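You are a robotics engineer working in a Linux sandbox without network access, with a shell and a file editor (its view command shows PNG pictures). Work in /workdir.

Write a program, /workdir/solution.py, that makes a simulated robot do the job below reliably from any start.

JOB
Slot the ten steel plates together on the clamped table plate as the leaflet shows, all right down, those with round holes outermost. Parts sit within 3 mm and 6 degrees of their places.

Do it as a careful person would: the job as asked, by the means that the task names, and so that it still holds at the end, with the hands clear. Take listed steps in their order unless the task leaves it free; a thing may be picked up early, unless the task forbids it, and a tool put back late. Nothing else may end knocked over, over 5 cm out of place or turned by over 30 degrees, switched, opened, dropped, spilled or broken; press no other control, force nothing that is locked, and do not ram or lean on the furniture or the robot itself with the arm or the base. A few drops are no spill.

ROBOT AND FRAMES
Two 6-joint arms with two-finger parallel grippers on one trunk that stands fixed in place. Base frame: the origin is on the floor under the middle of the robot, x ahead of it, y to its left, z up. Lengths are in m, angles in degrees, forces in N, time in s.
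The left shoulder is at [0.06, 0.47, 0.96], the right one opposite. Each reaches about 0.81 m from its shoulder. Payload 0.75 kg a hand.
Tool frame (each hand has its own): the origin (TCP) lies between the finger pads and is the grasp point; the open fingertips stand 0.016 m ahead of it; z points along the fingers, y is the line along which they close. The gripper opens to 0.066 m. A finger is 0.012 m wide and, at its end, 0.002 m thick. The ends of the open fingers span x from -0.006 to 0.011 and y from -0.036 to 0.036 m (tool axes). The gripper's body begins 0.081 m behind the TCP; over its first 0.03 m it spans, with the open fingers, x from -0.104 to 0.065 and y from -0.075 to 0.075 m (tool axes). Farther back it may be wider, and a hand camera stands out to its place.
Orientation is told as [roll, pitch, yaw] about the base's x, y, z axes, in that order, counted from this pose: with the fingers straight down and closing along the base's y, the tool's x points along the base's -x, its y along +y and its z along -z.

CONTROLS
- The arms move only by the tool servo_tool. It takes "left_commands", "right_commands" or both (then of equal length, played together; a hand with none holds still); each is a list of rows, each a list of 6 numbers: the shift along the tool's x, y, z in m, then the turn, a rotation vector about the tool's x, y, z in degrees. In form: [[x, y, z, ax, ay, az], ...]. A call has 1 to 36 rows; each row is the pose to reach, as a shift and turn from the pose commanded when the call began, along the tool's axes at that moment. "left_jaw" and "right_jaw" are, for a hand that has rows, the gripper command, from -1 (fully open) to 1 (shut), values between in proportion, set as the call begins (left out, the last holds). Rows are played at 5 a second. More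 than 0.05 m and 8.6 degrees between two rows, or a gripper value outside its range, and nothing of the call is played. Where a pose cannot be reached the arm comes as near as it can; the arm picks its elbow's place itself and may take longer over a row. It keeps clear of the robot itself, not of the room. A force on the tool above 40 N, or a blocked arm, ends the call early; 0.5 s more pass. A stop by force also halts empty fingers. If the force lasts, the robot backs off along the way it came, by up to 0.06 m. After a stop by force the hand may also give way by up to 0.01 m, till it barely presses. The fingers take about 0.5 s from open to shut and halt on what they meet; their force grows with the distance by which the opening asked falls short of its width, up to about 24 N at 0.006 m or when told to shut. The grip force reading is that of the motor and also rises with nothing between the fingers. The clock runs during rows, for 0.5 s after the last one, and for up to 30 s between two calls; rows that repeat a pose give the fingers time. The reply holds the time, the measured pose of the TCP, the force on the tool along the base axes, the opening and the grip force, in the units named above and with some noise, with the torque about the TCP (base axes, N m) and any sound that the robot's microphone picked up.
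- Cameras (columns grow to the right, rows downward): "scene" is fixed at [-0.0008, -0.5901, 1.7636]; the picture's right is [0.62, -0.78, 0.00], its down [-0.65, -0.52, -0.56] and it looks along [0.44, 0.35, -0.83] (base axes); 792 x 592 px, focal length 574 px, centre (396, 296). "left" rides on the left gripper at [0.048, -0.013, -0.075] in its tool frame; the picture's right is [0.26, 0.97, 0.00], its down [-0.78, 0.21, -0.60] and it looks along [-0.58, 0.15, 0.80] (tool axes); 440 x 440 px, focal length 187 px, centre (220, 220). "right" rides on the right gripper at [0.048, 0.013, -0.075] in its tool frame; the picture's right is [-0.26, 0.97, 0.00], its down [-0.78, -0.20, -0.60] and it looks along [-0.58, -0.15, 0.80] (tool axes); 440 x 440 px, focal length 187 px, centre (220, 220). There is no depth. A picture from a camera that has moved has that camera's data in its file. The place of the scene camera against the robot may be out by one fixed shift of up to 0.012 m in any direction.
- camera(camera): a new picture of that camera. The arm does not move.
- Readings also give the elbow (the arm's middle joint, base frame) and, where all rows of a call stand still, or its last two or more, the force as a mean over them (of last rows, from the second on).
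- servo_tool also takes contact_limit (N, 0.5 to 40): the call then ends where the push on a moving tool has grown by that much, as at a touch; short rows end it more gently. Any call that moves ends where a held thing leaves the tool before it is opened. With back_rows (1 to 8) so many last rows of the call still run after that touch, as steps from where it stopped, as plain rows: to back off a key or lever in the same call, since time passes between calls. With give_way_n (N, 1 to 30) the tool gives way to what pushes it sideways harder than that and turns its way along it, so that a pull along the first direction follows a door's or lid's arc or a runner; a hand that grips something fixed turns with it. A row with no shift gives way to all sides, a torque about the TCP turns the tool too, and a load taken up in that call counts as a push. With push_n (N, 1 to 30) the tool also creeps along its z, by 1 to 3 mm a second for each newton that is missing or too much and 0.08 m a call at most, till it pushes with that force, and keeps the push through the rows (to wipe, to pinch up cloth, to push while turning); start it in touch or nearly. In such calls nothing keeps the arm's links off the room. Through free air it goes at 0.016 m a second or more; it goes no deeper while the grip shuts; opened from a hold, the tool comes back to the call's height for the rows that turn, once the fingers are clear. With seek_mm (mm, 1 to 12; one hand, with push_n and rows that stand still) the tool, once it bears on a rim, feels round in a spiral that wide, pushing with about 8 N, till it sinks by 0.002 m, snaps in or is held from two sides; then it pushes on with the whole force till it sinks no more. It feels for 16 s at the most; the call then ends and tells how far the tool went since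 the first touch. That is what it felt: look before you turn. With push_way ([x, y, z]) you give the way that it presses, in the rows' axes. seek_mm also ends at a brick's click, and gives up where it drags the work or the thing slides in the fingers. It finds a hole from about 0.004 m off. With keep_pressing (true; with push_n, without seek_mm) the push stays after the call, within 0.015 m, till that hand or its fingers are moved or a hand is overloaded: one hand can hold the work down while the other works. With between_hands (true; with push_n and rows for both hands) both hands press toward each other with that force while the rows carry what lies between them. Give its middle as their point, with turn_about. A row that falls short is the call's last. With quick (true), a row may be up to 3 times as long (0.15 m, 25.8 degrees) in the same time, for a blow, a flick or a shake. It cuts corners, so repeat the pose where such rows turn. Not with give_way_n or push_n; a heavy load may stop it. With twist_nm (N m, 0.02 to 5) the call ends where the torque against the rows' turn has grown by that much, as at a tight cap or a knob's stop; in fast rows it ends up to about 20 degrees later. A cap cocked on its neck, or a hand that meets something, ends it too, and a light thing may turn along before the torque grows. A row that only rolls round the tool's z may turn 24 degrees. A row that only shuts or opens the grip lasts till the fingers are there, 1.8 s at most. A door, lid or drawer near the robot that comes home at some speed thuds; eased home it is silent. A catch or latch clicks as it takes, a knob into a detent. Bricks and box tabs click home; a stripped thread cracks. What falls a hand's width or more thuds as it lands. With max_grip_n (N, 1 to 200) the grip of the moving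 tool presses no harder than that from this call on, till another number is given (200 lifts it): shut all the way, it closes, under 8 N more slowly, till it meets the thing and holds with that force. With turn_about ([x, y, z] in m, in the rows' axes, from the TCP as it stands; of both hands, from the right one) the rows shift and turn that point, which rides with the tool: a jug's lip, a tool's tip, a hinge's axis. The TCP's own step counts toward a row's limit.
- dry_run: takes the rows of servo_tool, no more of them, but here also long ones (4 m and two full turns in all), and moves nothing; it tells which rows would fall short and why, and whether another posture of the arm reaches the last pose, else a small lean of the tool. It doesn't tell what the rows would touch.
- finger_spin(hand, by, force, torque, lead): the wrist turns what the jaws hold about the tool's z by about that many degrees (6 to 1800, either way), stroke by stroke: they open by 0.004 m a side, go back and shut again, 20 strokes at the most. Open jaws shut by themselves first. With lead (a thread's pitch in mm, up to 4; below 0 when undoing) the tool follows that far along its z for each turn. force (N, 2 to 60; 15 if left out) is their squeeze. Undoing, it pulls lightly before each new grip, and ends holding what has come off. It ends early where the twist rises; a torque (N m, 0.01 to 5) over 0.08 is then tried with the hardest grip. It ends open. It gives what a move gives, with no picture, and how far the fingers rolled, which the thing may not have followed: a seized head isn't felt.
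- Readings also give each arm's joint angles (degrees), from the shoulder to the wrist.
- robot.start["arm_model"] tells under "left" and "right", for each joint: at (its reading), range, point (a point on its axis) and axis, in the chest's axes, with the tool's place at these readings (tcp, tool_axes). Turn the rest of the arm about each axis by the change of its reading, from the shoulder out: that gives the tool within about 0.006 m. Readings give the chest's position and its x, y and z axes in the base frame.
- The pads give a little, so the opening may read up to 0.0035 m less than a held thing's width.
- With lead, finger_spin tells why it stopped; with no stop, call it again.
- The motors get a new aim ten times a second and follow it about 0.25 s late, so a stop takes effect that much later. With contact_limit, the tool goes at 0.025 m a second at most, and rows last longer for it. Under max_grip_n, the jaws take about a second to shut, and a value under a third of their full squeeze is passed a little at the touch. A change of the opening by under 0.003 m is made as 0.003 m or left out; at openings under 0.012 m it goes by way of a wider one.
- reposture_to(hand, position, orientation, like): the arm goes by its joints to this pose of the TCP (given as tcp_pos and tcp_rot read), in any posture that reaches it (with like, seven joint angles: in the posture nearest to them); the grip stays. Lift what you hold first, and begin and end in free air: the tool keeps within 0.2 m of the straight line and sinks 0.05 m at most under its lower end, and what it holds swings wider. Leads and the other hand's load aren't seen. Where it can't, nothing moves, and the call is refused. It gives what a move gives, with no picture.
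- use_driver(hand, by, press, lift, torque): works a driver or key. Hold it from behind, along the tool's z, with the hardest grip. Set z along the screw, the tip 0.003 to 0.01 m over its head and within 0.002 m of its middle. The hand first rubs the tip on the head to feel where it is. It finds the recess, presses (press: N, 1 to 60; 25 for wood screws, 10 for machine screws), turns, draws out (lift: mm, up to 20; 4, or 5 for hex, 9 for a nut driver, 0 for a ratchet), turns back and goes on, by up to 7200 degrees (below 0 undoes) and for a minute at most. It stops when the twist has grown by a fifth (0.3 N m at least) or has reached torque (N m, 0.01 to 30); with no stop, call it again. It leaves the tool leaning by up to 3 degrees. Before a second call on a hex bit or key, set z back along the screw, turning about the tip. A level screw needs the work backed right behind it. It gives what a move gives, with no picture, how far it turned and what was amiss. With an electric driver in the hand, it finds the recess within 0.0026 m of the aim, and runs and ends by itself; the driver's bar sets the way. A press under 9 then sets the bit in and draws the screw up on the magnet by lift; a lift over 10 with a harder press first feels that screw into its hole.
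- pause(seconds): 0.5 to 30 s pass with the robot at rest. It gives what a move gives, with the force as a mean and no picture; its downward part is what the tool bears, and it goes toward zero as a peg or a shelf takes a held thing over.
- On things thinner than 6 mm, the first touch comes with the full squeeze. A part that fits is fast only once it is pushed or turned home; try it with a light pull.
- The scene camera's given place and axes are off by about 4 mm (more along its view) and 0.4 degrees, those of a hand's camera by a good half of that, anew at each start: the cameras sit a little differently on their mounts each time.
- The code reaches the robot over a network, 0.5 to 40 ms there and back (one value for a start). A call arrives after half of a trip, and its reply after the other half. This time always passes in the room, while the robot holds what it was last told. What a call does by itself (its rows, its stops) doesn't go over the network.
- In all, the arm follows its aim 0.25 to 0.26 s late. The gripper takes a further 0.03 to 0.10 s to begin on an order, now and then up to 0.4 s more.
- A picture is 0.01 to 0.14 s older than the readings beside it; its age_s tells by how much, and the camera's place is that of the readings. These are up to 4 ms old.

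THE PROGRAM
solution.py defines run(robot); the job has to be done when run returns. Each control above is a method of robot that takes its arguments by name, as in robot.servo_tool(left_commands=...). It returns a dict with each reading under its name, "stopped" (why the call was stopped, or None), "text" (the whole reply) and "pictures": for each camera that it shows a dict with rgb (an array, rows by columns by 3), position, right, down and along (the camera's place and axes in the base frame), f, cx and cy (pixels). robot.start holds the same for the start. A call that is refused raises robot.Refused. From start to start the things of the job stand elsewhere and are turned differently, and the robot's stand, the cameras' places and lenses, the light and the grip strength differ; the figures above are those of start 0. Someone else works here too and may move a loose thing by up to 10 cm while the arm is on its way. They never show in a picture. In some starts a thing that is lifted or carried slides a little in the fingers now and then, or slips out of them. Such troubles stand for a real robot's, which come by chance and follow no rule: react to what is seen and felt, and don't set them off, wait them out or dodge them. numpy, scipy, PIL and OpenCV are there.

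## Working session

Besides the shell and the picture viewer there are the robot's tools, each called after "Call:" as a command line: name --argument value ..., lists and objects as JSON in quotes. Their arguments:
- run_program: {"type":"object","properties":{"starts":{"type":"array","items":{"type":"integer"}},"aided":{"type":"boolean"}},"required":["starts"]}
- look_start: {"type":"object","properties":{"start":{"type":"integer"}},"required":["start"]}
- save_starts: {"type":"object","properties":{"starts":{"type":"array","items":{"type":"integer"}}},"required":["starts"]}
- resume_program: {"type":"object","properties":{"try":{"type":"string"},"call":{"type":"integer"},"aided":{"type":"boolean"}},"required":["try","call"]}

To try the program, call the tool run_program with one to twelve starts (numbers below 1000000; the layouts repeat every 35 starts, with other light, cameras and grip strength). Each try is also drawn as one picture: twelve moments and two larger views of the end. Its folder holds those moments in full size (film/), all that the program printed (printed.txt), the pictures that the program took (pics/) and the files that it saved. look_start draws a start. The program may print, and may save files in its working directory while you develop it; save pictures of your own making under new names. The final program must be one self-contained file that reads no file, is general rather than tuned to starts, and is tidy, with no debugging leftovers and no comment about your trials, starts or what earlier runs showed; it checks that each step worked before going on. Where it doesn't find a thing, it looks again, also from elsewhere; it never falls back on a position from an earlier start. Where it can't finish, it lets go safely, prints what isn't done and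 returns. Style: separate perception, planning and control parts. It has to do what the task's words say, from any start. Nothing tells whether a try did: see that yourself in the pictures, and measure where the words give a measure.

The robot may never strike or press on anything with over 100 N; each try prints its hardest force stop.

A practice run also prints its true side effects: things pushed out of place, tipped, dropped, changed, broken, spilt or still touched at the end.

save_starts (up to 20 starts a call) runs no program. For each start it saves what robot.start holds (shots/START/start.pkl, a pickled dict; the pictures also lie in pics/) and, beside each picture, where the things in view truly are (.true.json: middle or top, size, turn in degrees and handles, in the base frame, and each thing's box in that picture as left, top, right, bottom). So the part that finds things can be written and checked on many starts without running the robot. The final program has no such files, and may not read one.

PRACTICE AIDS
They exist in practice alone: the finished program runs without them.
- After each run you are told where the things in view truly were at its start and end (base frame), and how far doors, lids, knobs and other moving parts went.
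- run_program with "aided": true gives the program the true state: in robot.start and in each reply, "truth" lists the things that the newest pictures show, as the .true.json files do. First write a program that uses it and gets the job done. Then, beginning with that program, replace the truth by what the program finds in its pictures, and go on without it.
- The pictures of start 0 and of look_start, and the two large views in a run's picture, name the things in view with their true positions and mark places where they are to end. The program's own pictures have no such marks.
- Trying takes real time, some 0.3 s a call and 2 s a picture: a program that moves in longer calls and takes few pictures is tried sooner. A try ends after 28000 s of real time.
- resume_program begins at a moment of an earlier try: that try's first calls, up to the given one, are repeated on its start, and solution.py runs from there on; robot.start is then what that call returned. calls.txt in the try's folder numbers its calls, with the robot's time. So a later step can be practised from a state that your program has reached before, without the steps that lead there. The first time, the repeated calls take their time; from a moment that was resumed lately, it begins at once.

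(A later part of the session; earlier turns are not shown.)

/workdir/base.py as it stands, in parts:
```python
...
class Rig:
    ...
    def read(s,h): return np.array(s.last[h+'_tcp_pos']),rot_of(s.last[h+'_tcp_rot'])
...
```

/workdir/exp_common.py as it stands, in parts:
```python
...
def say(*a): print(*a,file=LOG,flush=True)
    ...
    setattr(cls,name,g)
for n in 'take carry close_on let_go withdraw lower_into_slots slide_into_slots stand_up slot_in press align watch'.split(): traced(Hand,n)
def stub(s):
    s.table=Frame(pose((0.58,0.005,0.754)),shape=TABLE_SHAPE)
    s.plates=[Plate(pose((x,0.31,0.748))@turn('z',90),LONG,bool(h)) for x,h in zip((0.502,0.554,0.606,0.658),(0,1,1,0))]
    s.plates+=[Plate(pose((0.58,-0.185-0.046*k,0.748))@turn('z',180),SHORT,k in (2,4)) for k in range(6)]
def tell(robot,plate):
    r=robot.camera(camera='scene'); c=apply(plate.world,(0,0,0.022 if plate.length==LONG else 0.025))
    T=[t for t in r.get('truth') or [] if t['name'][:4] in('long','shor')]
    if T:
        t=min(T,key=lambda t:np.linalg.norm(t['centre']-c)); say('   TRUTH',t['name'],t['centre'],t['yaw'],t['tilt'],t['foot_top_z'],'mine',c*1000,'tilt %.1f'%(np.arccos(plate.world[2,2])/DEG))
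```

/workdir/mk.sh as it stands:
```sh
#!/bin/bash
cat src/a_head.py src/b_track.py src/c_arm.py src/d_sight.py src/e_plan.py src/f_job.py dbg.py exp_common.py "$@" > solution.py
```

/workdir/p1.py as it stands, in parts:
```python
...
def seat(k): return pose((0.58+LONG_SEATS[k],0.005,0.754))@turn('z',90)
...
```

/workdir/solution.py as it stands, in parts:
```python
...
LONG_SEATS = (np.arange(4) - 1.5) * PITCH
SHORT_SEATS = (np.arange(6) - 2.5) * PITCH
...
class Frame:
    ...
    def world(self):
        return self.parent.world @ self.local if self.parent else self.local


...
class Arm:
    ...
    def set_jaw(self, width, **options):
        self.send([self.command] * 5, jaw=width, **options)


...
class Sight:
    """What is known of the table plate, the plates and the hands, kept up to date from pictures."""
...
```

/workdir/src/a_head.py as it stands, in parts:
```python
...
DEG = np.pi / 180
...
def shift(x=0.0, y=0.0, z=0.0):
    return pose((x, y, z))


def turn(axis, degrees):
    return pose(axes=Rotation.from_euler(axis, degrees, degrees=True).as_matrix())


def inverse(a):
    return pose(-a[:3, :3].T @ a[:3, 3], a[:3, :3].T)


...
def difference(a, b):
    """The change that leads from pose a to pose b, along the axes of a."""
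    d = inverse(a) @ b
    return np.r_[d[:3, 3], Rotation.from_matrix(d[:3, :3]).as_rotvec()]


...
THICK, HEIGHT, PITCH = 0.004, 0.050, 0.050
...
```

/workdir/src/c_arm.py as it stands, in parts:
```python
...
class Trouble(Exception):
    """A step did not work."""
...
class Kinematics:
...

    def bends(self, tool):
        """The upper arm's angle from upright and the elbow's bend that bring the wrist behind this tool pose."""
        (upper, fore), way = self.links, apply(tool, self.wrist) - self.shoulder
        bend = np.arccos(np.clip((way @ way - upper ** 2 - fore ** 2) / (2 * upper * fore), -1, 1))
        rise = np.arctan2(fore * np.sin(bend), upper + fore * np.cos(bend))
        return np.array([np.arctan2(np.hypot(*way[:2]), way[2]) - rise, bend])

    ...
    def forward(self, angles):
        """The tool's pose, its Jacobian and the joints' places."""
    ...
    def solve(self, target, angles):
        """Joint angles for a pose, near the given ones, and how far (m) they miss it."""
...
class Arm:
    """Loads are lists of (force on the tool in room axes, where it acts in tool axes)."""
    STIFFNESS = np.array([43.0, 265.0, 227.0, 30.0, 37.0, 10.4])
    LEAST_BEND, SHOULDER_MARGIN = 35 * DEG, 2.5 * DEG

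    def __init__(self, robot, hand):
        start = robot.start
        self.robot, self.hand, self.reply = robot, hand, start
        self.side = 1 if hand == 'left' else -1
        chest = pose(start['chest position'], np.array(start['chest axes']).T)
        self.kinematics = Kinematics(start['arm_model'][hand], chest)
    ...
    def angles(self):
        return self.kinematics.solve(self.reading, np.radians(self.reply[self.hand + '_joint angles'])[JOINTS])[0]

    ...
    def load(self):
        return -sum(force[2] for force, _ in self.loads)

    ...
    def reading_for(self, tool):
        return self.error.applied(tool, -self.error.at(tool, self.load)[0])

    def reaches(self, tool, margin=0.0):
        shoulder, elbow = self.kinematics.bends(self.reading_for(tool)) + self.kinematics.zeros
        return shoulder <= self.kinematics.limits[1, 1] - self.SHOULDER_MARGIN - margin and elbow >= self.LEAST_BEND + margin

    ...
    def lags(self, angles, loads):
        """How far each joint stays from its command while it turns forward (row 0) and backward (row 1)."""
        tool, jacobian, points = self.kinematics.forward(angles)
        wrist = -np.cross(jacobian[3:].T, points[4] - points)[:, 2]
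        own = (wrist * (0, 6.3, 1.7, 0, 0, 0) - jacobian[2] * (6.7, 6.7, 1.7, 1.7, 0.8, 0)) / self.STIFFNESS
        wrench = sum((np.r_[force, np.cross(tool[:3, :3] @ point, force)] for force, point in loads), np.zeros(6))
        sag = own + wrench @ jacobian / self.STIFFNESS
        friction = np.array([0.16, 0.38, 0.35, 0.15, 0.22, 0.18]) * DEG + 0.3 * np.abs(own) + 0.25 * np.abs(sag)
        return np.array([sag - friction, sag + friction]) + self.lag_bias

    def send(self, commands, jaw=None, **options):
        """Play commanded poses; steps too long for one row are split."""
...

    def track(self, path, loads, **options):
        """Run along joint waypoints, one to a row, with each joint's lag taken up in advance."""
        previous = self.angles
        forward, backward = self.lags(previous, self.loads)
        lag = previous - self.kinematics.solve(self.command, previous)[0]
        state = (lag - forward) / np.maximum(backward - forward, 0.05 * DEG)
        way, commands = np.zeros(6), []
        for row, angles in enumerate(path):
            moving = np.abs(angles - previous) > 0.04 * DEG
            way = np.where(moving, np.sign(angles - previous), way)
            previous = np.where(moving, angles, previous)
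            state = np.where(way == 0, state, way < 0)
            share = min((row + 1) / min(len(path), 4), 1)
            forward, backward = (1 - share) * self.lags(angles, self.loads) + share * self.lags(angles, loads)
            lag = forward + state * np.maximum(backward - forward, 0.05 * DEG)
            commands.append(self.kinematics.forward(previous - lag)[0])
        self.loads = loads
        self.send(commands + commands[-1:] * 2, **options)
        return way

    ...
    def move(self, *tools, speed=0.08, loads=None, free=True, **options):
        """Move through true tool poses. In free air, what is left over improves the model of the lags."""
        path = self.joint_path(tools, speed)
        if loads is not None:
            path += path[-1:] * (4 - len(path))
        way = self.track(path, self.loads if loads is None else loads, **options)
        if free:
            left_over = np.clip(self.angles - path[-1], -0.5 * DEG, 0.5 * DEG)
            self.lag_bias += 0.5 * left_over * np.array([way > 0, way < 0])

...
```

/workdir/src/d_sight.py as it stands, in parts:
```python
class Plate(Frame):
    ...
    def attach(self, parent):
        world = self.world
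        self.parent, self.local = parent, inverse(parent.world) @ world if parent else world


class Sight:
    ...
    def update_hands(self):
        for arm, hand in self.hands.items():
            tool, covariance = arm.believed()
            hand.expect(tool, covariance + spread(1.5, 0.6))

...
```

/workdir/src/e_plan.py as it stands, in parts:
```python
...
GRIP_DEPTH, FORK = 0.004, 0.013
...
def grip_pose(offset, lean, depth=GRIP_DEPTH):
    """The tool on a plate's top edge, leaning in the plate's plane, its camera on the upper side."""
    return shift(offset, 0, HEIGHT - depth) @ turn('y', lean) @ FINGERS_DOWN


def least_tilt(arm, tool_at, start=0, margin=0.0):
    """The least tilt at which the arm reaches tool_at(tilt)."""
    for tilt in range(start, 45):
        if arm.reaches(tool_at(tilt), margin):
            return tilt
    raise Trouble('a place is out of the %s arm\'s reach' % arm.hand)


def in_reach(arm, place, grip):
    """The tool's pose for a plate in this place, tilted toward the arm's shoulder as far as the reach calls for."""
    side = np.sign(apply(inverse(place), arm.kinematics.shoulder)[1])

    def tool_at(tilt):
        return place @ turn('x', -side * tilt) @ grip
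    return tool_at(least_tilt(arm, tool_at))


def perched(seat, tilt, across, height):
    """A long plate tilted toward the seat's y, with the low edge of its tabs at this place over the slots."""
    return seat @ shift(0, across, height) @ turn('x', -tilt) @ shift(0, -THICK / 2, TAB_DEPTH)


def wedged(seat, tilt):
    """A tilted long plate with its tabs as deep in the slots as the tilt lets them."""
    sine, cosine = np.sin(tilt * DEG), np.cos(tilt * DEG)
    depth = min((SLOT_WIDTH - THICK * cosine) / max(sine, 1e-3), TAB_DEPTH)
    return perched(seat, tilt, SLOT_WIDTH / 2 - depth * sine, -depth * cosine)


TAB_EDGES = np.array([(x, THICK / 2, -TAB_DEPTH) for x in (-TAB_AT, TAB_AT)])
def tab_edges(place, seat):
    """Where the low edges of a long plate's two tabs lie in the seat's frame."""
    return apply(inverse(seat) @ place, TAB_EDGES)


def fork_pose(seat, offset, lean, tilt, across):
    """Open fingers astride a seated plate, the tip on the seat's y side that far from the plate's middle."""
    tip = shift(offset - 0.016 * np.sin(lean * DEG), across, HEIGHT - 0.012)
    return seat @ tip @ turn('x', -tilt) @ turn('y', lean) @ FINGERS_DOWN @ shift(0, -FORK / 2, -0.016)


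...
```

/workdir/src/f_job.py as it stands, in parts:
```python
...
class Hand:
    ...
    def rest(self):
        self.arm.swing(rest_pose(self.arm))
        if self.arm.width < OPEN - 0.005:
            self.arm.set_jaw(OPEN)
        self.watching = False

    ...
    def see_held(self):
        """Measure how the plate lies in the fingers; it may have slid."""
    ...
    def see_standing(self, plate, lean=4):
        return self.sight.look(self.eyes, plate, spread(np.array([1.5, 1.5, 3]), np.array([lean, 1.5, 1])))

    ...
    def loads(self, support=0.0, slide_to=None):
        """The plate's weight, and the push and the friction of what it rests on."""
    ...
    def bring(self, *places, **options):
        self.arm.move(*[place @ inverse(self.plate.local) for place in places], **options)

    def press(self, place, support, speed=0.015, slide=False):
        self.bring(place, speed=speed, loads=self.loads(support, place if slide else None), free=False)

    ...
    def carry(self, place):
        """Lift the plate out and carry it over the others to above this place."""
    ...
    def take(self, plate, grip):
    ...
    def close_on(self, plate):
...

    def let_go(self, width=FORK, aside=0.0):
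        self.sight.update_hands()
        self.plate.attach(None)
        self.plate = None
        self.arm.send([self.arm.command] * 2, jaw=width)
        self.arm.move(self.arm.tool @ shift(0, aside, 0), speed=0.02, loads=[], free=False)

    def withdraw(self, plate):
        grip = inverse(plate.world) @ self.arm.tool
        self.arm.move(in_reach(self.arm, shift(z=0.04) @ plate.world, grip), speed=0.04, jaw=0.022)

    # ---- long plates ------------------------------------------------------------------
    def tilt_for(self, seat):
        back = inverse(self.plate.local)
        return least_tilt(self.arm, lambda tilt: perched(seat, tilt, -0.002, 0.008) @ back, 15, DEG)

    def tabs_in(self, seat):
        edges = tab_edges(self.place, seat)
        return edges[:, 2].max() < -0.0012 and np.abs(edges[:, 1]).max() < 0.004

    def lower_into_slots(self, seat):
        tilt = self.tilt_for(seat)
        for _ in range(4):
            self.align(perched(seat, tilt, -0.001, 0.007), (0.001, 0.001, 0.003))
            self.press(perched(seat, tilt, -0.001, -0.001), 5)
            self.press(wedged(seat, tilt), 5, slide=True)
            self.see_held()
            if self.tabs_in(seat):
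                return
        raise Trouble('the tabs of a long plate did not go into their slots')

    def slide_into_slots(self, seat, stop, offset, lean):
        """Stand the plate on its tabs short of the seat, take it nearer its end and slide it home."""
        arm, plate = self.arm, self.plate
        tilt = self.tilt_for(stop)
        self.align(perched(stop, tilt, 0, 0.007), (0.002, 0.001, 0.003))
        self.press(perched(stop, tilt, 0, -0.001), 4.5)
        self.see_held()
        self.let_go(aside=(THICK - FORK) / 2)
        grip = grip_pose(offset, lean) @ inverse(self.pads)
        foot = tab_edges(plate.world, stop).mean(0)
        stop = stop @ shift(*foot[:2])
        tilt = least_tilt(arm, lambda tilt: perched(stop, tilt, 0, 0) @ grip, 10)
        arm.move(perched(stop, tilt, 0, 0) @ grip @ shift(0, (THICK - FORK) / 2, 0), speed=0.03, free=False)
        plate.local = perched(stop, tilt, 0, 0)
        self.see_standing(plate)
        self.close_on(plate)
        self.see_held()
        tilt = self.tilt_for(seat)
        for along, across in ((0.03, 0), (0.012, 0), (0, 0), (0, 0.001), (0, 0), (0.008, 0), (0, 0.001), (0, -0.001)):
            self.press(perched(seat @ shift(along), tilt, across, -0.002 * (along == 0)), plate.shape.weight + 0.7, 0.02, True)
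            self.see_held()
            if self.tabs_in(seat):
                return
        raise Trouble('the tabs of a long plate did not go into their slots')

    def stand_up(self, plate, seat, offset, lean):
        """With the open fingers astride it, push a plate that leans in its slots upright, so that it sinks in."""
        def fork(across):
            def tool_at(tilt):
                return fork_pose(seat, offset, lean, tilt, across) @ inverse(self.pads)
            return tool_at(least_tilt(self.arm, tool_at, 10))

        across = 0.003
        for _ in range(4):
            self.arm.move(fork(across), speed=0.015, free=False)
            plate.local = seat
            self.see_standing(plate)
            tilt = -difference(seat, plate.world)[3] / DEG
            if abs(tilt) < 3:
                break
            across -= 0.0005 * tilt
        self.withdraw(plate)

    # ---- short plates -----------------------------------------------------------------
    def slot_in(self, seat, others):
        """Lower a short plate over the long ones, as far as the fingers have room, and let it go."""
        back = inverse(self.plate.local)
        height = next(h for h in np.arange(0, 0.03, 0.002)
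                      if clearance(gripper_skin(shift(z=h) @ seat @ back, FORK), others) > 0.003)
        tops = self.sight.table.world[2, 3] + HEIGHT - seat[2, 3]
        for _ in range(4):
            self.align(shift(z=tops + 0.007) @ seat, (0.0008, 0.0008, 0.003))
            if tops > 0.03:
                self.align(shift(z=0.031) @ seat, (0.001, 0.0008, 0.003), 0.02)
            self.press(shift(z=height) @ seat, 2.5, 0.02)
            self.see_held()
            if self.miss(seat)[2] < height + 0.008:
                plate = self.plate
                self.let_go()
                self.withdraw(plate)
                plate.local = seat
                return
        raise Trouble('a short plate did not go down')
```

```bash
cd /workdir && cat > fit2.py <<'E'
exec(open('src/a_head.py').read()); exec(open('src/c_arm.py').read())
import pickle
np.set_printoptions(suppress=True,linewidth=220,precision=2)
class Rb: pass
for s in (2,5,6):
    r=Rb(); r.start=pickle.load(open('shots/%d/start.pkl'%s,'rb'))
    A={h:Arm(r,h) for h in('left','right')}
    for d in pickle.load(open('runs/010_start%d/cal.pkl'%s,'rb')):
        if not d['tag'].startswith(('load2','load1')) or (s!=2 and d['tag']=='load1'): continue
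        k=A[d['hand']].kinematics
        tool,J,P=k.forward(d['q'])
        tau=np.r_[d['F'],d['M']]@J
        g=np.degrees
        print(s,d['tag'],'q',g(d['q'][1:3]),'want',g(d['goal']-d['q0'])[1:3],'mv',g(d['q']-d['q0'])[1:3],'lag',g(d['q']-d['cmd'])[1:3],'tau',tau[1:3],'F',d['F'],(d['stopped'] or '')[:30])
E
python3 fit2.py 2>&1 | grep -v Warn
```

```text
2 load1 q [48.99 49.97] want [-1.12  1.53] mv [-1.04  1.51] lag [4.04 0.07] tau [ 1.94 -2.78] F [18.0, -14.1, -4.7] 
2 load1 q [49.28 48.43] want [ 0.27 -1.54] mv [ 0.28 -1.54] lag [0.95 1.22] tau [5.31 6.8 ] F [-18.2, 11.9, -6.7] 
2 load1 q [50.69 47.82] want [ 1.59 -1.09] mv [ 1.42 -0.62] lag [0.77 1.67] tau [4.92 6.22] F [-16.5, 10.9, -5.7] 
2 load1 q [49.88 47.17] want [-0.71  0.02] mv [-0.81 -0.65] lag [3.85 1.03] tau [4.03 0.68] F [8.5, -5.6, -6.9] 
2 load1 q [49.11 49.43] want [-1.2   2.92] mv [-0.78  2.26] lag [ 4.3 -0.6] tau [ 1.71 -3.07] F [17.8, -13.7, -5.2] 
2 load1 q [50.15 47.42] want [ 0.75 -1.28] mv [ 1.04 -2.01] lag [1.24 0.48] tau [-0.01 -0.65] F [3.6, -2.5, 0.0] 
2 load1 q [49.51 48.72] want [-0.56  1.25] mv [-0.64  1.3 ] lag [3.89 0.14] tau [ 1.35 -3.22] F [19.3, -13.6, -3.9] 
2 load1 q [51.15 47.68] want [ 1.52 -0.98] mv [ 1.64 -1.04] lag [1.05 1.12] tau [4.18 5.96] F [-16.9, 13.0, -4.6] 
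2 load1 q [50.24 47.38] want [-1.19  0.2 ] mv [-0.91 -0.3 ] lag [ 4.25 -0.41] tau [ 2.15 -2.27] F [16.9, -12.8, -4.9] 
2 load1 q [50.61 48.4 ] want [0.21 0.49] mv [0.38 1.02] lag [1.11 0.61] tau [ 0.47 -0.57] F [3.9, -3.1, -1.2] 
2 load1 q [49.78 46.92] want [-0.68 -1.08] mv [-0.83 -1.48] lag [3.77 0.79] tau [5.68 3.08] F [0.7, 0.3, -9.5] 
2 load1 q [49.13 50.04] want [-0.42  2.59] mv [-0.65  3.11] lag [3.71 0.61] tau [ 1.73 -3.02] F [17.7, -14.7, -4.8] 
2 load1 q [49.65 51.07] want [0.45 0.79] mv [0.51 1.03] lag [0.98 0.31] tau [ 0.15 -0.78] F [3.1, -2.9, -1.1] 
2 load1 q [49.28 50.56] want [-0.49 -0.15] mv [-0.37 -0.5 ] lag [3.99 0.82] tau [4.9  1.79] F [3.6, -3.7, -8.8] 
2 load2 q [56.5  42.68] want [-0.18 -0.42] mv [-0.01 -0.4 ] lag [4.39 1.45] tau [6.09 2.61] F [6.9, -3.8, -9.1] 
2 load2 q [56.44 43.6 ] want [-0.32  0.56] mv [-0.06  0.92] lag [4.47 0.5 ] tau [ 4.16 -0.14] F [13.8, -9.1, -8.4] 
2 load2 q [57.45 43.89] want [0.97 0.19] mv [1.01 0.29] lag [1.03 0.22] tau [1.17 0.87] F [-1.2, 1.2, -1.7] 
2 load2 q [57.54 40.24] want [-1.26 -2.63] mv [ 0.09 -3.65] lag [5.56 0.4 ] tau [7.14 3.43] F [4.3, -3.8, -10.8] 
2 load2 q [57.42 42.85] want [-0.86  2.45] mv [-0.12  2.61] lag [4.91 0.28] tau [ 3.06 -2.27] F [21.2, -16.1, -8.3] 
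2 load2 q [57.9  41.24] want [ 0.34 -1.49] mv [ 0.49 -1.61] lag [1.18 1.3 ] tau [2.95 3.29] F [-8.0, 5.5, -2.5] 
2 load2 q [57.85 40.4 ] want [-0.12 -0.66] mv [-0.05 -0.84] lag [4.27 1.23] tau [6.72 3.76] F [1.1, 0.0, -10.0] 
2 load2 q [57.85 43.51] want [0.05 1.49] mv [-0.01  3.11] lag [0.95 1.73] tau [ 0.79 -0.83] F [6.2, -6.0, -2.4] 
2 load2 q [57.83 44.61] want [-0.67  1.09] mv [-0.02  1.1 ] lag [4.81 0.13] tau [ 2.77 -2.98] F [24.4, -16.7, -8.8] 
2 load2 q [57.9  45.47] want [-0.1   0.49] mv [0.07 0.86] lag [4.34 0.5 ] tau [4.55 0.24] F [12.4, -8.4, -9.4] 
2 load2 q [57.84 41.68] want [-1.63 -3.57] mv [-0.06 -3.79] lag [5.8  1.21] tau [8.28 3.42] F [7.9, -5.7, -13.3] 
2 load2 q [57.74 42.82] want [-2.34  0.45] mv [-0.1   1.14] lag [0. 0.] tau [ 0.6  -0.62] F [6.0, -3.6, -1.6] stopped in row 5 (left hand): 
2 load2 q [57.78 44.09] want [-1.05  1.65] mv [0.04 1.27] lag [0. 0.] tau [2.35 2.42] F [-5.2, 4.5, -2.4] stopped in row 5 (left hand): 
2 load2 q [57.82 41.59] want [-0.75 -1.4 ] mv [ 0.04 -2.5 ] lag [5.01 0.34] tau [7.7  1.07] F [20.4, -14.3, -13.7] 
2 load2band q [57.77 41.72] want [0. 0.] mv [-0.06  0.13] lag [2.58 0.92] tau [4.14 0.53] F [11.5, -8.3, -7.2] 
2 load2band q [57.84 40.91] want [0. 0.] mv [ 0.02 -0.68] lag [1.96 0.11] tau [5.71 3.94] F [-3.2, 1.8, -7.6] 
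2 load2band q [57.8  41.01] want [0. 0.] mv [-0.02 -0.58] lag [3.32 0.21] tau [5.55 1.18] F [11.7, -9.2, -9.6] 
2 load2band q [57.82 40.95] want [0. 0.] mv [-0.   -0.64] lag [2.64 0.15] tau [4.65 1.56] F [7.5, -4.9, -7.4] 
2 load2band q [57.81 41.24] want [0. 0.] mv [-0.01 -0.35] lag [2.63 0.14] tau [ 3.69 -1.05] F [17.7, -13.3, -8.1] 
2 load2band q [57.91 40.55] want [0. 0.] mv [ 0.09 -1.04] lag [2.73 0.05] tau [6.63 4.44] F [-2.7, 2.7, -9.1] 
2 load2band q [57.84 40.7 ] want [0. 0.] mv [ 0.02 -0.89] lag [ 2.66 -0.11] tau [ 2.94 -1.41] F [18.5, -13.7, -6.4] 
5 load2 q [55.09 45.51] want [-0.18 -0.42] mv [-0.1  -0.61] lag [4.18 0.97] tau [5.5  2.18] F [7.1, -3.4, -8.5] 
5 load2 q [55.21 46.56] want [-0.22  0.77] mv [0.12 1.05] lag [4.43 0.44] tau [5.1  1.33] F [8.0, -6.4, -9.0] 
5 load2 q [55.91 47.69] want [0.89 0.28] mv [0.7  1.14] lag [0.83 1.01] tau [1.76 2.51] F [-7.4, 5.8, -1.3] 
5 load2 q [55.53 44.26] want [-1.03 -3.39] mv [-0.38 -3.43] lag [4.75 1.11] tau [6.79 3.36] F [3.9, -3.0, -10.1] 
5 load2 q [55.84 45.4 ] want [-0.16  1.47] mv [0.3  1.14] lag [ 4.53 -0.18] tau [5.19 1.23] F [8.6, -6.8, -9.4] 
5 load2 q [56.35 44.51] want [ 0.61 -0.99] mv [ 0.52 -0.89] lag [0.96 1.25] tau [0.86 0.94] F [-1.3, 1.4, -0.5] 
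5 load2 q [56.73 43.09] want [ 0.12 -0.88] mv [ 0.37 -1.42] lag [1.29 0.6 ] tau [ 0.4  -0.44] F [4.2, -3.3, -0.8] 
5 load2 q [56.92 44.98] want [-0.14  1.85] mv [0.19 1.9 ] lag [4.38 0.2 ] tau [ 2.7  -2.33] F [20.1, -14.9, -7.7] 
5 load2 q [56.84 47.59] want [-1.05  2.66] mv [-0.07  2.61] lag [5.02 0.1 ] tau [ 3.01 -2.56] F [21.5, -15.8, -8.9] 
5 load2 q [56.93 47.89] want [-0.43  0.55] mv [0.09 0.3 ] lag [ 4.56 -0.1 ] tau [ 3.34 -1.87] F [18.8, -14.2, -8.9] 
5 load2 q [56.84 45.26] want [-1.97 -2.95] mv [-0.09 -2.63] lag [5.99 1.48] tau [6.5  0.03] F [20.5, -14.9, -12.6] 
5 load2 q [56.68 44.58] want [-2.64 -0.09] mv [-0.16 -0.68] lag [6.59 0.57] tau [7.89 1.75] F [15.5, -9.9, -14.2] 
5 load2 q [56.9  47.85] want [-1.29  2.93] mv [0.22 3.27] lag [5.54 0.49] tau [6.01 1.28] F [10.2, -7.4, -11.6] 
5 load2 q [56.83 45.41] want [-1.17 -2.13] mv [-0.07 -2.45] lag [5.21 0.84] tau [5.69 0.19] F [17.4, -12.3, -10.8] 
5 load2band q [56.83 44.94] want [0. 0.] mv [ 0.   -0.47] lag [2.58 0.19] tau [4.14 3.13] F [-3.3, 2.7, -5.3] 
5 load2band q [56.83 44.93] want [0. 0.] mv [ 0.   -0.48] lag [1.89 0.17] tau [3.77 3.94] F [-8.8, 6.0, -3.7] 
5 load2band q [56.91 44.51] want [0. 0.] mv [ 0.08 -0.9 ] lag [ 3.36 -0.24] tau [ 2.99 -0.36] F [12.1, -8.8, -5.8] 
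5 load2band q [56.87 44.6 ] want [0. 0.] mv [ 0.04 -0.81] lag [ 2.62 -0.16] tau [3.66 2.65] F [-2.0, 2.5, -4.8] 
5 load2band q [56.94 45.24] want [0. 0.] mv [ 0.11 -0.17] lag [2.69 0.19] tau [ 1.22 -1.2 ] F [10.4, -8.3, -3.2] 
5 load2band q [56.79 44.88] want [0. 0.] mv [-0.03 -0.52] lag [2.55 0.44] tau [4.9  4.62] F [-8.9, 6.8, -5.5] 
5 load2band q [56.82 44.84] want [0. 0.] mv [-0.01 -0.56] lag [2.57 0.09] tau [2.57 1.64] F [-0.3, -0.6, -3.2] 
6 load2 q [56.75 41.15] want [-0.18 -0.42] mv [-0.   -0.64] lag [4.31 0.92] tau [6.52 3.83] F [1.4, -0.2, -9.0] 
6 load2 q [56.77 41.69] want [-0.32  0.8 ] mv [0.02 0.54] lag [ 4.46 -0.04] tau [ 4.18 -0.17] F [14.5, -10.5, -8.1] 
6 load2 q [57.82 42.58] want [0.89 0.81] mv [1.05 0.9 ] lag [1.16 0.29] tau [2.71 2.87] F [-6.7, 5.6, -2.8] 
6 load2 q [57.78 39.82] want [-1.39 -2.61] mv [-0.05 -2.76] lag [5.47 0.98] tau [7.49 3.12] F [7.9, -6.0, -11.5] 
6 load2 q [57.78 41.28] want [-0.85  1.58] mv [0.01 1.46] lag [4.94 0.1 ] tau [5.06 0.89] F [10.4, -7.8, -9.6] 
6 load2 q [58.37 39.72] want [ 0.22 -1.21] mv [ 0.59 -1.57] lag [1.4  0.78] tau [2.88 3.52] F [-9.5, 6.7, -2.1] 
6 load2 q [58.51 39.1 ] want [-0.34 -0.42] mv [ 0.14 -0.61] lag [4.6  0.93] tau [5.2  1.63] F [7.6, -5.9, -8.9] 
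6 load2 q [58.29 40.34] want [-0.37  1.5 ] mv [-0.22  1.24] lag [ 4.23 -0.06] tau [ 3.48 -0.41] F [12.1, -10.0, -7.7] 
6 load2 q [58.  42.5] want [-0.87  2.97] mv [-0.29  2.16] lag [ 4.65 -0.6 ] tau [ 1.36 -3.14] F [21.3, -15.3, -5.8] 
6 load2 q [58.04 43.68] want [-0.03  1.31] mv [0.04 1.18] lag [4.69 0.09] tau [ 2.69 -2.86] F [23.0, -17.7, -8.4] 
6 load2 q [58.19 39.79] want [-1.53 -3.07] mv [ 0.15 -3.89] lag [5.82 0.32] tau [7.5  3.17] F [7.2, -5.9, -11.6] 
6 load2 q [58.12 41.14] want [-2.44  1.05] mv [-0.07  1.35] lag [0. 0.] tau [ 0.18 -0.83] F [6.2, -3.9, -0.8] stopped in row 6 (left hand): 
6 load2 q [58.17 42.24] want [-1.18  2.04] mv [0.05 1.1 ] lag [0. 0.] tau [1.92 2.06] F [-4.1, 3.3, -1.5] stopped in row 6 (left hand): 
6 load2 q [58.11 41.01] want [-0.89 -0.84] mv [-0.06 -1.23] lag [4.97 0.75] tau [8.12 2.28] F [14.8, -10.3, -13.6] 
6 load2band q [58.1  40.95] want [0. 0.] mv [-0.01 -0.06] lag [2.58 0.63] tau [6.19 3.14] F [3.4, -3.3, -8.9] 
6 load2band q [58.16 40.84] want [0. 0.] mv [ 0.04 -0.16] lag [1.93 0.52] tau [4.51 2.16] F [3.2, -2.4, -6.7] 
6 load2band q [58.1  40.95] want [0. 0.] mv [-0.01 -0.06] lag [3.28 0.63] tau [6.04 1.55] F [11.8, -8.5, -10.2] 
6 load2band q [58.16 40.78] want [0. 0.] mv [ 0.05 -0.22] lag [2.64 0.46] tau [ 3.17 -1.89] F [21.7, -16.2, -7.5] 
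6 load2band q [58.16 40.86] want [0. 0.] mv [ 0.05 -0.15] lag [2.64 0.24] tau [ 3.01 -1.6 ] F [19.3, -14.7, -7.0] 
6 load2band q [58.14 40.66] want [0. 0.] mv [ 0.03 -0.35] lag [2.62 0.63] tau [5.3  1.56] F [10.1, -6.7, -8.5] 
6 load2band q [58.14 40.67] want [0. 0.] mv [ 0.03 -0.34] lag [2.61 0.35] tau [4.78 0.92] F [10.1, -7.8, -8.7] 
```

```bash
cd /workdir && python3 - <<'E'
import re
s=open('src/c_arm.py').read()
s=s.replace("STIFFNESS = np.array([43.0, 265.0, 227.0, 30.0, 37.0, 10.4])","STIFFNESS = np.array([60.0, 188.0, 270.0, 55.0, 60.0, 20.0])\n    FRICTION = np.array([0.13, 0.10, 0.12, 0.08, 0.17, 0.15]) * DEG")
s=s.replace("own = (wrist * (0, 6.3, 1.7, 0, 0, 0) - jacobian[2] * (6.7, 6.7, 1.7, 1.7, 0.8, 0)) / self.STIFFNESS","own = (wrist * (0, 6.1, 3.0, 0, 0, 0) - jacobian[2] * (0, 3.5, 2.6, 1.6, 1.1, 0)) / self.STIFFNESS")
s=s.replace("friction = np.array([0.16, 0.38, 0.35, 0.15, 0.22, 0.18]) * DEG + 0.3 * np.abs(own) + 0.25 * np.abs(sag)","friction = self.FRICTION + 0.36 * np.abs(own) + 0.31 * np.abs(sag)")
s=s.replace('''    def track(self, path, loads, **options):
        """Run along joint waypoints, one to a row, with each joint's lag taken up in advance."""
        previous = self.angles
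        forward, backward = self.lags(previous, self.loads)
        lag = previous - self.kinematics.solve(self.command, previous)[0]
        state = (lag - forward) / np.maximum(backward - forward, 0.05 * DEG)
''','''    def track(self, path, loads, braced=False, **options):
        """Run along joint waypoints, one to a row, with each joint's lag taken up in advance."""
        previous = self.angles
        forward, backward = self.lags(previous, self.loads)
        lag = previous - self.kinematics.solve(self.command, previous)[0]
        state = (lag - forward) / np.maximum(backward - forward, 0.05 * DEG)
        if braced:
            state[1] = 0.5
            path = [np.r_[angles[0], previous[1], angles[2:]] for angles in path]
''')
s=s.replace('''    def reaches(self, tool, margin=0.0):
        shoulder, elbow = self.kinematics.bends(self.reading_for(tool)) + self.kinematics.zeros
''','''    def bends(self, tool):
        return self.kinematics.bends(self.reading_for(tool)) + self.kinematics.zeros

    def reaches(self, tool, margin=0.0):
        shoulder, elbow = self.bends(tool)
''')
s=s.replace("self.lag_bias += 0.5 * left_over","self.lag_bias += 0.35 * left_over")
open('src/c_arm.py','w').write(s)

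s=open('src/e_plan.py').read()
s=s.replace('''def in_reach(arm, place, grip):''','''def braced_tilt(arm, tool_at):
    """The tilt at which the arm reaches tool_at(tilt) with its shoulder as it stands."""
    shoulder, low, high = arm.angles[1], 0.0, 40.0
    for _ in range(12):
        tilt = (low + high) / 2
        low, high = (tilt, high) if arm.bends(tool_at(tilt))[0] > shoulder else (low, tilt)
    return high


def in_reach(arm, place, grip):''')
open('src/e_plan.py','w').write(s)

s=open('src/f_job.py').read()
a=s.index("    # ---- long plates"); b=s.index("    # ---- short plates")
s=s[:a]+'''    # ---- long plates ------------------------------------------------------------------
    def steer(self, place_at, support=0.0, slide=False, speed=0.02):
        """Move a long plate with the shoulder at rest, since it cannot lift it this far out. The tilt gives way."""
        back = inverse(self.plate.local)
        place = place_at(braced_tilt(self.arm, lambda tilt: place_at(tilt) @ back))
        self.bring(place, speed=speed, loads=self.loads(support, place if slide else None), free=not support, braced=True)
        return place

    def set_down(self, spot):
        """Stand a long plate on the low edges of its tabs, tilted toward the robot."""
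        back = inverse(self.plate.local)
        tilt = least_tilt(self.arm, lambda tilt: perched(spot, tilt, 0, 0.016) @ back, 14, DEG)
        self.bring(perched(spot, tilt, 0, 0.016), speed=0.04)
        self.see_held()
        for _ in range(5):
            self.steer(lambda tilt: perched(spot, tilt, 0, 0.007))
            if (np.abs(tab_edges(self.place, spot) - TAB_EDGES * (1, 0, 0) - (0, 0, 0.007)) < (0.001, 0.001, 0.004)).all():
                break
        self.steer(lambda tilt: perched(spot, tilt, 0, -0.001), self.plate.shape.weight + 1)

    def tabs_in(self, seat):
        edges = tab_edges(self.place, seat)
        return edges[:, 2].max() < -0.0016 and np.abs(edges[:, 1]).max() < 0.004

    def drag_in(self, seat):
        """Draw the tabs across their slots until both have dropped in."""
        for attempt in range(6):
            if attempt % 2 == 0 and attempt:
                self.steer(lambda tilt: perched(seat, tilt, -0.001, 0), self.plate.shape.weight, True)
            self.steer(lambda tilt: wedged(seat, tilt), self.plate.shape.weight + 2, True, 0.01)
            self.see_held()
            if self.tabs_in(seat):
                return
        raise Trouble('the tabs of a long plate did not go into their slots')

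    def slide_on(self, seat, offset, lean):
        """Take a plate that stands on its tabs nearer its end, and slide it along to its seat."""
        arm, plate = self.arm, self.plate
        self.see_held()
        self.let_go(aside=(THICK - FORK) / 2)
        grip = grip_pose(offset, lean) @ inverse(self.pads)
        foot = tab_edges(plate.world, seat).mean(0)
        spot = seat @ shift(*foot[:2])
        tilt = least_tilt(arm, lambda tilt: perched(spot, tilt, 0, 0) @ grip, 14)
        arm.move(perched(spot, tilt, 0, 0) @ grip @ shift(0, (THICK - FORK) / 2, 0), speed=0.03, free=False)
        plate.local = perched(spot, tilt, 0, 0)
        self.see_standing(plate)
        self.close_on(plate)
        self.see_held()
        back = inverse(plate.local)
        tilt = least_tilt(arm, lambda tilt: perched(seat, tilt, 0, 0) @ back, 14, DEG)
        self.press(perched(seat @ shift(0.008), tilt, 0, 0), plate.shape.weight, 0.02, True)
        self.see_held()
        self.steer(lambda tilt: perched(seat, tilt, 0, 0), plate.shape.weight + 0.5, True)
        self.see_held()

    def stand_up(self, plate, seat, offset, lean):
        """With the open fingers astride it, push a plate that leans in its slots upright, so that it sinks in."""
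        across = 0.002
        for _ in range(4):
            def tool_at(tilt):
                return fork_pose(seat, offset, lean, tilt, across) @ inverse(self.pads)
            self.arm.move(tool_at(braced_tilt(self.arm, tool_at)), speed=0.015, free=False, braced=True)
            plate.local = seat
            self.see_standing(plate)
            tilt = -difference(seat, plate.world)[3] / DEG
            if abs(tilt) < 3:
                break
            across -= 0.0005 * tilt
        self.withdraw(plate)

'''+s[b:]
s=s.replace('''    def let_go(self, width=FORK, aside=0.0):
        self.sight.update_hands()
        self.plate.attach(None)
        self.plate = None
        self.arm.send([self.arm.command] * 2, jaw=width)
        self.arm.move(self.arm.tool @ shift(0, aside, 0), speed=0.02, loads=[], free=False)
''','''    def let_go(self, width=FORK, aside=0.0):
        self.sight.update_hands()
        self.plate.attach(None)
        self.plate = None
        tool = self.arm.tool @ shift(0, aside, 0)
        self.arm.send([self.arm.command] * 2, jaw=width)

        def tool_at(tilt):
            return tool @ turn('x', tilt - 20)
        self.arm.move(tool, speed=0.02, loads=[], free=False)
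''')
open('src/f_job.py','w').write(s)
E
cat > /tmp/chk.py <<'E'
exec(open('src/a_head.py').read()); exec(open('src/c_arm.py').read())
import pickle
np.set_printoptions(suppress=True,linewidth=220,precision=2)
class Rb: pass
R={}
for s in (2,5,6):
    r=Rb(); r.start=pickle.load(open('shots/%d/start.pkl'%s,'rb'))
    A={h:Arm(r,h) for h in('left','right')}
    for d in pickle.load(open('runs/010_start%d/cal.pkl'%s,'rb')):
        if d['stopped'] or 'band' in d['tag']: continue
        m=A[d['hand']].lags(d['q'],d['loads']); mv=d['q']-d['q0']; lag=d['q']-d['cmd']
        R.setdefault(d['tag'],[]).append(np.degrees([np.where(mv>0.006,lag-m[0],np.nan),np.where(mv<-0.006,lag-m[1],np.nan)]))
for t,v in R.items(): print(t,np.nanmedian(v,0).T.ravel())
E
python3 /tmp/chk.py
```

```text
free0 [ 0.01  0.01 -0.02 -0.03  0.04  0.11  0.03 -0.01 -0.16  0.05  0.05 -0.06]
free1 [-0.02 -0.02  0.07 -0.   -0.1  -0.32 -0.05 -0.11  0.09 -0.03  0.14 -0.06]
free2 [-0.05 -0.05  0.01 -0.12  0.08 -0.02  0.16 -0.04  0.03 -0.01 -0.05 -0.07]
load0 [-0.02 -0.06 -0.04  0.   -0.07 -0.09  0.16 -0.07  0.04  0.1  -0.04  0.04]
load1 [-0.03 -0.05  0.04  0.02 -0.1  -0.32  0.18 -0.09 -0.09 -0.12 -0.06 -0.1 ]
load2 [-0.04 -0.12  0.06  0.47 -0.06 -0.36  0.1   0.05  0.17 -0.54  0.05 -0.1 ]
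right0 [-0.04 -0.02 -0.1  -0.02  0.04  0.06  0.04 -0.14 -0.14 -0.03  0.16 -0.02]
```

```bash
cd /workdir && python3 - <<'E'
s=open('src/f_job.py').read()
a=s.index("    def let_go("); b=s.index("    def withdraw(")
s=s[:a]+'''    def let_go(self):
        self.sight.update_hands()
        self.plate.attach(None)
        self.plate = None
        self.arm.set_jaw(FORK)
        self.arm.loads = []

'''+s[b:]
s=s.replace("self.let_go(aside=(THICK - FORK) / 2)","self.let_go()")
open('src/f_job.py','w').write(s)
s=open('exp_common.py').read()
s=s.replace("lower_into_slots slide_into_slots","set_down drag_in slide_on steer")
open('exp_common.py','w').write(s)
E
cat > exp6.py <<'E'
def run(robot):
    L,R=Arm(robot,'left'),Arm(robot,'right'); S=Sight(robot,[L,R]); stub(S)
    HL,HR=Hand(L,S),Hand(R,S); HL.helper,HR.helper=HR,HL
    seats=[S.table.world@shift(x)@turn('z',90) for x in LONG_SEATS]
    HL.rest(); HR.rest()
    for p,k,offset,lean in ((S.plates[3],2,0.02,32),(S.plates[0],1,0.02,30),(S.plates[2],3,0.02,32),(S.plates[1],0,0.02,30)):
        seat=seats[k]; SEAT[:]=[seat]
        say('=== plate',p.world[:3,3],'to',seat[:3,3])
        g=grip_pose(offset,lean)
        stop=seat@shift(0.06 if k==3 else 0)
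        HL.take(p,g); HL.carry(stop); tell(robot,p)
        HL.set_down(stop)
        if k==3: offset=0.08; HL.slide_on(seat,offset,lean)
        HL.drag_in(seat)
        tell(robot,p)
        HL.let_go(); HL.stand_up(p,seat,offset,lean); HL.see_standing(p); tell(robot,p)
        HR.rest()
    seats=[S.table.world@shift(0,y)@turn('z',180) for y in SHORT_SEATS]
    station=S.table.world@shift(0,-0.005,0.025)@turn('z',180)
    L.move(in_reach(L,shift(z=0.1)@L.tool@inverse(g),g)); HL.rest()
    for p,k,lean in ((S.plates[4],3,40),(S.plates[5],4,40),(S.plates[7],2,32),(S.plates[9],1,26),(S.plates[6],5,40),(S.plates[8],0,26)):
        say('=== plate',p.world[:3,3],'to',k)
        g=grip_pose(0.046,lean); others=[o for o in S.plates if o is not p]
        for H,seat in ([(HR,station),(HL,seats[k])] if k>2 else [(HR,seats[k])]):
            SEAT[:]=[seat]
            H.take(p,g); H.carry(seat); H.slot_in(seat,others); H.see_standing(p); tell(robot,p)
            H.helper.rest()
            H.arm.move(in_reach(H.arm,shift(z=0.11)@seat,g),speed=0.12)
            if k>2: H.rest()
E
./mk.sh exp6.py; python3 -c "import ast;ast.parse(open('solution.py').read())"
```

```text
(no output)
```

Call:
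run_program --starts '[2,3,4]' --aided true

```text
start 2: the program crashed; ended at 16 s after 10 calls; force stops 1, the hardest at 40 N; side effects: slot long is still touched; picture: runs/011_start2/film.png
truly, at the start (base frame, m): long holed plate middle [0.606, 0.31, 0.77], turned -90.0 degrees; long plain rib middle [0.502, 0.31, 0.77], turned -90.0 degrees; long plain rib middle [0.658, 0.31, 0.77], turned -90.0 degrees; long holed plate middle [0.554, 0.31, 0.77], turned -90.0 degrees; short holed plate middle [0.58, -0.277, 0.773], turned 0.0 degrees; short plain rib middle [0.58, -0.185, 0.773], turned 0.0 degrees; short plain rib middle [0.58, -0.231, 0.773], turned 0.0 degrees; short plain rib middle [0.58, -0.323, 0.773], turned 0.0 degrees; short plain rib middle [0.58, -0.415, 0.773], turned 0.0 degrees; short holed plate middle [0.58, -0.369, 0.773], turned 0.0 degrees
truly, at the end (base frame, m): long holed plate middle [0.606, 0.31, 0.77], turned -90.0 degrees; long plain rib middle [0.502, 0.31, 0.77], turned -90.0 degrees; long plain rib middle [0.656, 0.311, 0.777], turned -90.0 degrees; long holed plate middle [0.554, 0.31, 0.77], turned -90.0 degrees; short holed plate middle [0.58, -0.277, 0.773], turned 0.0 degrees; short plain rib middle [0.58, -0.185, 0.773], turned 0.0 degrees; short plain rib middle [0.58, -0.231, 0.773], turned 0.0 degrees; short plain rib middle [0.58, -0.323, 0.773], turned 0.0 degrees; short plain rib middle [0.58, -0.415, 0.773], turned 0.0 degrees; short holed plate middle [0.58, -0.369, 0.773], turned 0.0 degrees; table top leaflet middle [0.823, -0.084, 0.873], turned -92.0 degrees
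Traceback (most recent call last):
  File "solution.py", line 1190, in run
    HL.take(p,g); HL.carry(stop); tell(robot,p)
                  ~~~~~~~~^^^^^^
  File "solution.py", line 1168, in g
    def g(*a,**k): say('>',name); return f(*a,**k)
                                         ~^^^^^^^^
  File "solution.py", line 987, in carry
    arm.move(in_reach(arm, shift(z=0.03) @ start, back), speed=0.04, loads=self.loads(), free=False)
    ~~~~~~~~^^^^^^^^^^^^^^^^^^^^^^^^^^^^^^^^^^^^^^^^^^^^^^^^^^^^^^^^^^^^^^^^^^^^^^^^^^^^^^^^^^^^^^^^
  File "solution.py", line 1158, in move
    _move(a,*T,**kw); say('   go',a.hand[0],fmt(wdiff(T[-1],a.tool)),'q',np.degrees(a.angles).round(0),'F',a.reply[a.hand+'_wrist_force'],'w',a.width)
    ~~~~~^^^^^^^^^^^
  File "solution.py", line 709, in move
    way = self.track(path, self.loads if loads is None else loads, **options)
  File "solution.py", line 1162, in track
    q0=a.angles; way=_track(a,path,loads,**kw); q=a.angles
                     ~~~~~~^^^^^^^^^^^^^^^^^^^
  File "solution.py", line 687, in track
    self.send(commands + commands[-1:] * 2, **options)
    ~~~~~~~~~^^^^^^^^^^^^^^^^^^^^^^^^^^^^^^^^^^^^^^^^^
  File "solution.py", line 665, in send
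    raise Trouble('the %s arm was stopped: %s' % (self.hand, self.reply['stopped']))
<run_path>.Trouble: the left arm was stopped: stopped in row 6 (left hand): the force on the tool passed its limit at 40 N (the readings are from after the stop); the commanded pose is now the measured one

start 3: the program crashed; ended at 17 s after 11 calls; force stops 1, the hardest at 40 N; side effects: slot long is still touched; picture: runs/011_start3/film.png
truly, at the start (base frame, m): long holed plate middle [0.606, 0.31, 0.77], turned -90.0 degrees; long plain rib middle [0.502, 0.31, 0.77], turned -90.0 degrees; long plain rib middle [0.658, 0.31, 0.77], turned -90.0 degrees; long holed plate middle [0.554, 0.31, 0.77], turned -90.0 degrees; short holed plate middle [0.58, -0.277, 0.773], turned 0.0 degrees; short plain rib middle [0.58, -0.185, 0.773], turned 0.0 degrees; short plain rib middle [0.58, -0.231, 0.773], turned 0.0 degrees; short plain rib middle [0.58, -0.323, 0.773], turned 0.0 degrees; short plain rib middle [0.58, -0.415, 0.773], turned 0.0 degrees; short holed plate middle [0.58, -0.369, 0.773], turned 0.0 degrees; red tray middle [0.48, 0.67, 0.752], turned -90.0 degrees; burnt insulator middle [0.43, 0.93, 0.746], turned -90.0 degrees
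truly, at the end (base frame, m): long holed plate middle [0.606, 0.31, 0.77], turned -90.0 degrees; long plain rib middle [0.502, 0.31, 0.77], turned -90.0 degrees; long plain rib middle [0.657, 0.314, 0.778], turned -90.0 degrees; long holed plate middle [0.554, 0.31, 0.77], turned -90.0 degrees; short holed plate middle [0.58, -0.277, 0.773], turned 0.0 degrees; short plain rib middle [0.58, -0.185, 0.773], turned 0.0 degrees; short plain rib middle [0.58, -0.231, 0.773], turned 0.0 degrees; short plain rib middle [0.58, -0.323, 0.773], turned 0.0 degrees; short plain rib middle [0.58, -0.415, 0.773], turned 0.0 degrees; short holed plate middle [0.58, -0.369, 0.773], turned 0.0 degrees; red tray middle [0.48, 0.67, 0.752], turned -90.0 degrees; table top leaflet middle [0.825, -0.076, 0.873], turned -95.0 degrees
Traceback (most recent call last):
  File "solution.py", line 1190, in run
    HL.take(p,g); HL.carry(stop); tell(robot,p)
                  ~~~~~~~~^^^^^^
  File "solution.py", line 1168, in g
    def g(*a,**k): say('>',name); return f(*a,**k)
                                         ~^^^^^^^^
  File "solution.py", line 989, in carry
    arm.move(*[in_reach(arm, shift(z=top - p[2, 3]) @ p, back) for p in (start, place)], speed=0.12)
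    ~~~~~~~~^^^^^^^^^^^^^^^^^^^^^^^^^^^^^^^^^^^^^^^^^^^^^^^^^^^^^^^^^^^^^^^^^^^^^^^^^^^^^^^^^^^^^^^^
  File "solution.py", line 1158, in move
    _move(a,*T,**kw); say('   go',a.hand[0],fmt(wdiff(T[-1],a.tool)),'q',np.degrees(a.angles).round(0),'F',a.reply[a.hand+'_wrist_force'],'w',a.width)
    ~~~~~^^^^^^^^^^^
  File "solution.py", line 709, in move
    way = self.track(path, self.loads if loads is None else loads, **options)
  File "solution.py", line 1162, in track
    q0=a.angles; way=_track(a,path,loads,**kw); q=a.angles
                     ~~~~~~^^^^^^^^^^^^^^^^^^^
  File "solution.py", line 687, in track
    self.send(commands + commands[-1:] * 2, **options)
    ~~~~~~~~~^^^^^^^^^^^^^^^^^^^^^^^^^^^^^^^^^^^^^^^^^
  File "solution.py", line 665, in send
    raise Trouble('the %s arm was stopped: %s' % (self.hand, self.reply['stopped']))
<run_path>.Trouble: the left arm was stopped: stopped in row 2 (left hand): the force on the tool passed its limit at 40 N (the readings are from after the stop); the commanded pose is now the measured one

start 4: the program crashed; ended at 16 s after 10 calls; force stops 1, the hardest at 40 N; side effects: slot long is still touched; picture: runs/011_start4/film.png
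truly, at the start (base frame, m): long holed plate middle [0.606, 0.31, 0.77], turned -90.0 degrees; long plain rib middle [0.502, 0.31, 0.77], turned -90.0 degrees; long plain rib middle [0.658, 0.31, 0.77], turned -90.0 degrees; long holed plate middle [0.554, 0.31, 0.77], turned -90.0 degrees; short holed plate middle [0.58, -0.277, 0.773], turned 0.0 degrees; short plain rib middle [0.58, -0.185, 0.773], turned 0.0 degrees; short plain rib middle [0.58, -0.231, 0.773], turned 0.0 degrees; short plain rib middle [0.58, -0.323, 0.773], turned 0.0 degrees; short plain rib middle [0.58, -0.415, 0.773], turned 0.0 degrees; short holed plate middle [0.58, -0.369, 0.773], turned 0.0 degrees
truly, at the end (base frame, m): long holed plate middle [0.606, 0.31, 0.77], turned -90.0 degrees; long plain rib middle [0.502, 0.31, 0.77], turned -90.0 degrees; long plain rib middle [0.656, 0.312, 0.773], turned -90.0 degrees; long holed plate middle [0.554, 0.31, 0.77], turned -90.0 degrees; short holed plate middle [0.58, -0.277, 0.773], turned 0.0 degrees; short plain rib middle [0.58, -0.185, 0.773], turned 0.0 degrees; short plain rib middle [0.58, -0.231, 0.773], turned 0.0 degrees; short plain rib middle [0.58, -0.323, 0.773], turned 0.0 degrees; short plain rib middle [0.58, -0.415, 0.773], turned 0.0 degrees; short holed plate middle [0.58, -0.369, 0.773], turned 0.0 degrees; red tray middle [0.48, 0.67, 0.752], turned -90.0 degrees; table top leaflet middle [0.789, -0.043, 0.873], turned -93.0 degrees
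Traceback (most recent call last):
  File "solution.py", line 1190, in run
    HL.take(p,g); HL.carry(stop); tell(robot,p)
                  ~~~~~~~~^^^^^^
  File "solution.py", line 1168, in g
    def g(*a,**k): say('>',name); return f(*a,**k)
                                         ~^^^^^^^^
  File "solution.py", line 987, in carry
    arm.move(in_reach(arm, shift(z=0.03) @ start, back), speed=0.04, loads=self.loads(), free=False)
    ~~~~~~~~^^^^^^^^^^^^^^^^^^^^^^^^^^^^^^^^^^^^^^^^^^^^^^^^^^^^^^^^^^^^^^^^^^^^^^^^^^^^^^^^^^^^^^^^
  File "solution.py", line 1158, in move
    _move(a,*T,**kw); say('   go',a.hand[0],fmt(wdiff(T[-1],a.tool)),'q',np.degrees(a.angles).round(0),'F',a.reply[a.hand+'_wrist_force'],'w',a.width)
    ~~~~~^^^^^^^^^^^
  File "solution.py", line 709, in move
    way = self.track(path, self.loads if loads is None else loads, **options)
  File "solution.py", line 1162, in track
    q0=a.angles; way=_track(a,path,loads,**kw); q=a.angles
                     ~~~~~~^^^^^^^^^^^^^^^^^^^
  File "solution.py", line 687, in track
    self.send(commands + commands[-1:] * 2, **options)
    ~~~~~~~~~^^^^^^^^^^^^^^^^^^^^^^^^^^^^^^^^^^^^^^^^^
  File "solution.py", line 665, in send
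    raise Trouble('the %s arm was stopped: %s' % (self.hand, self.reply['stopped']))
<run_path>.Trouble: the left arm was stopped: stopped in row 5 (left hand): the force on the tool passed its limit at 40 N (the readings are from after the stop); the commanded pose is now the measured one
```

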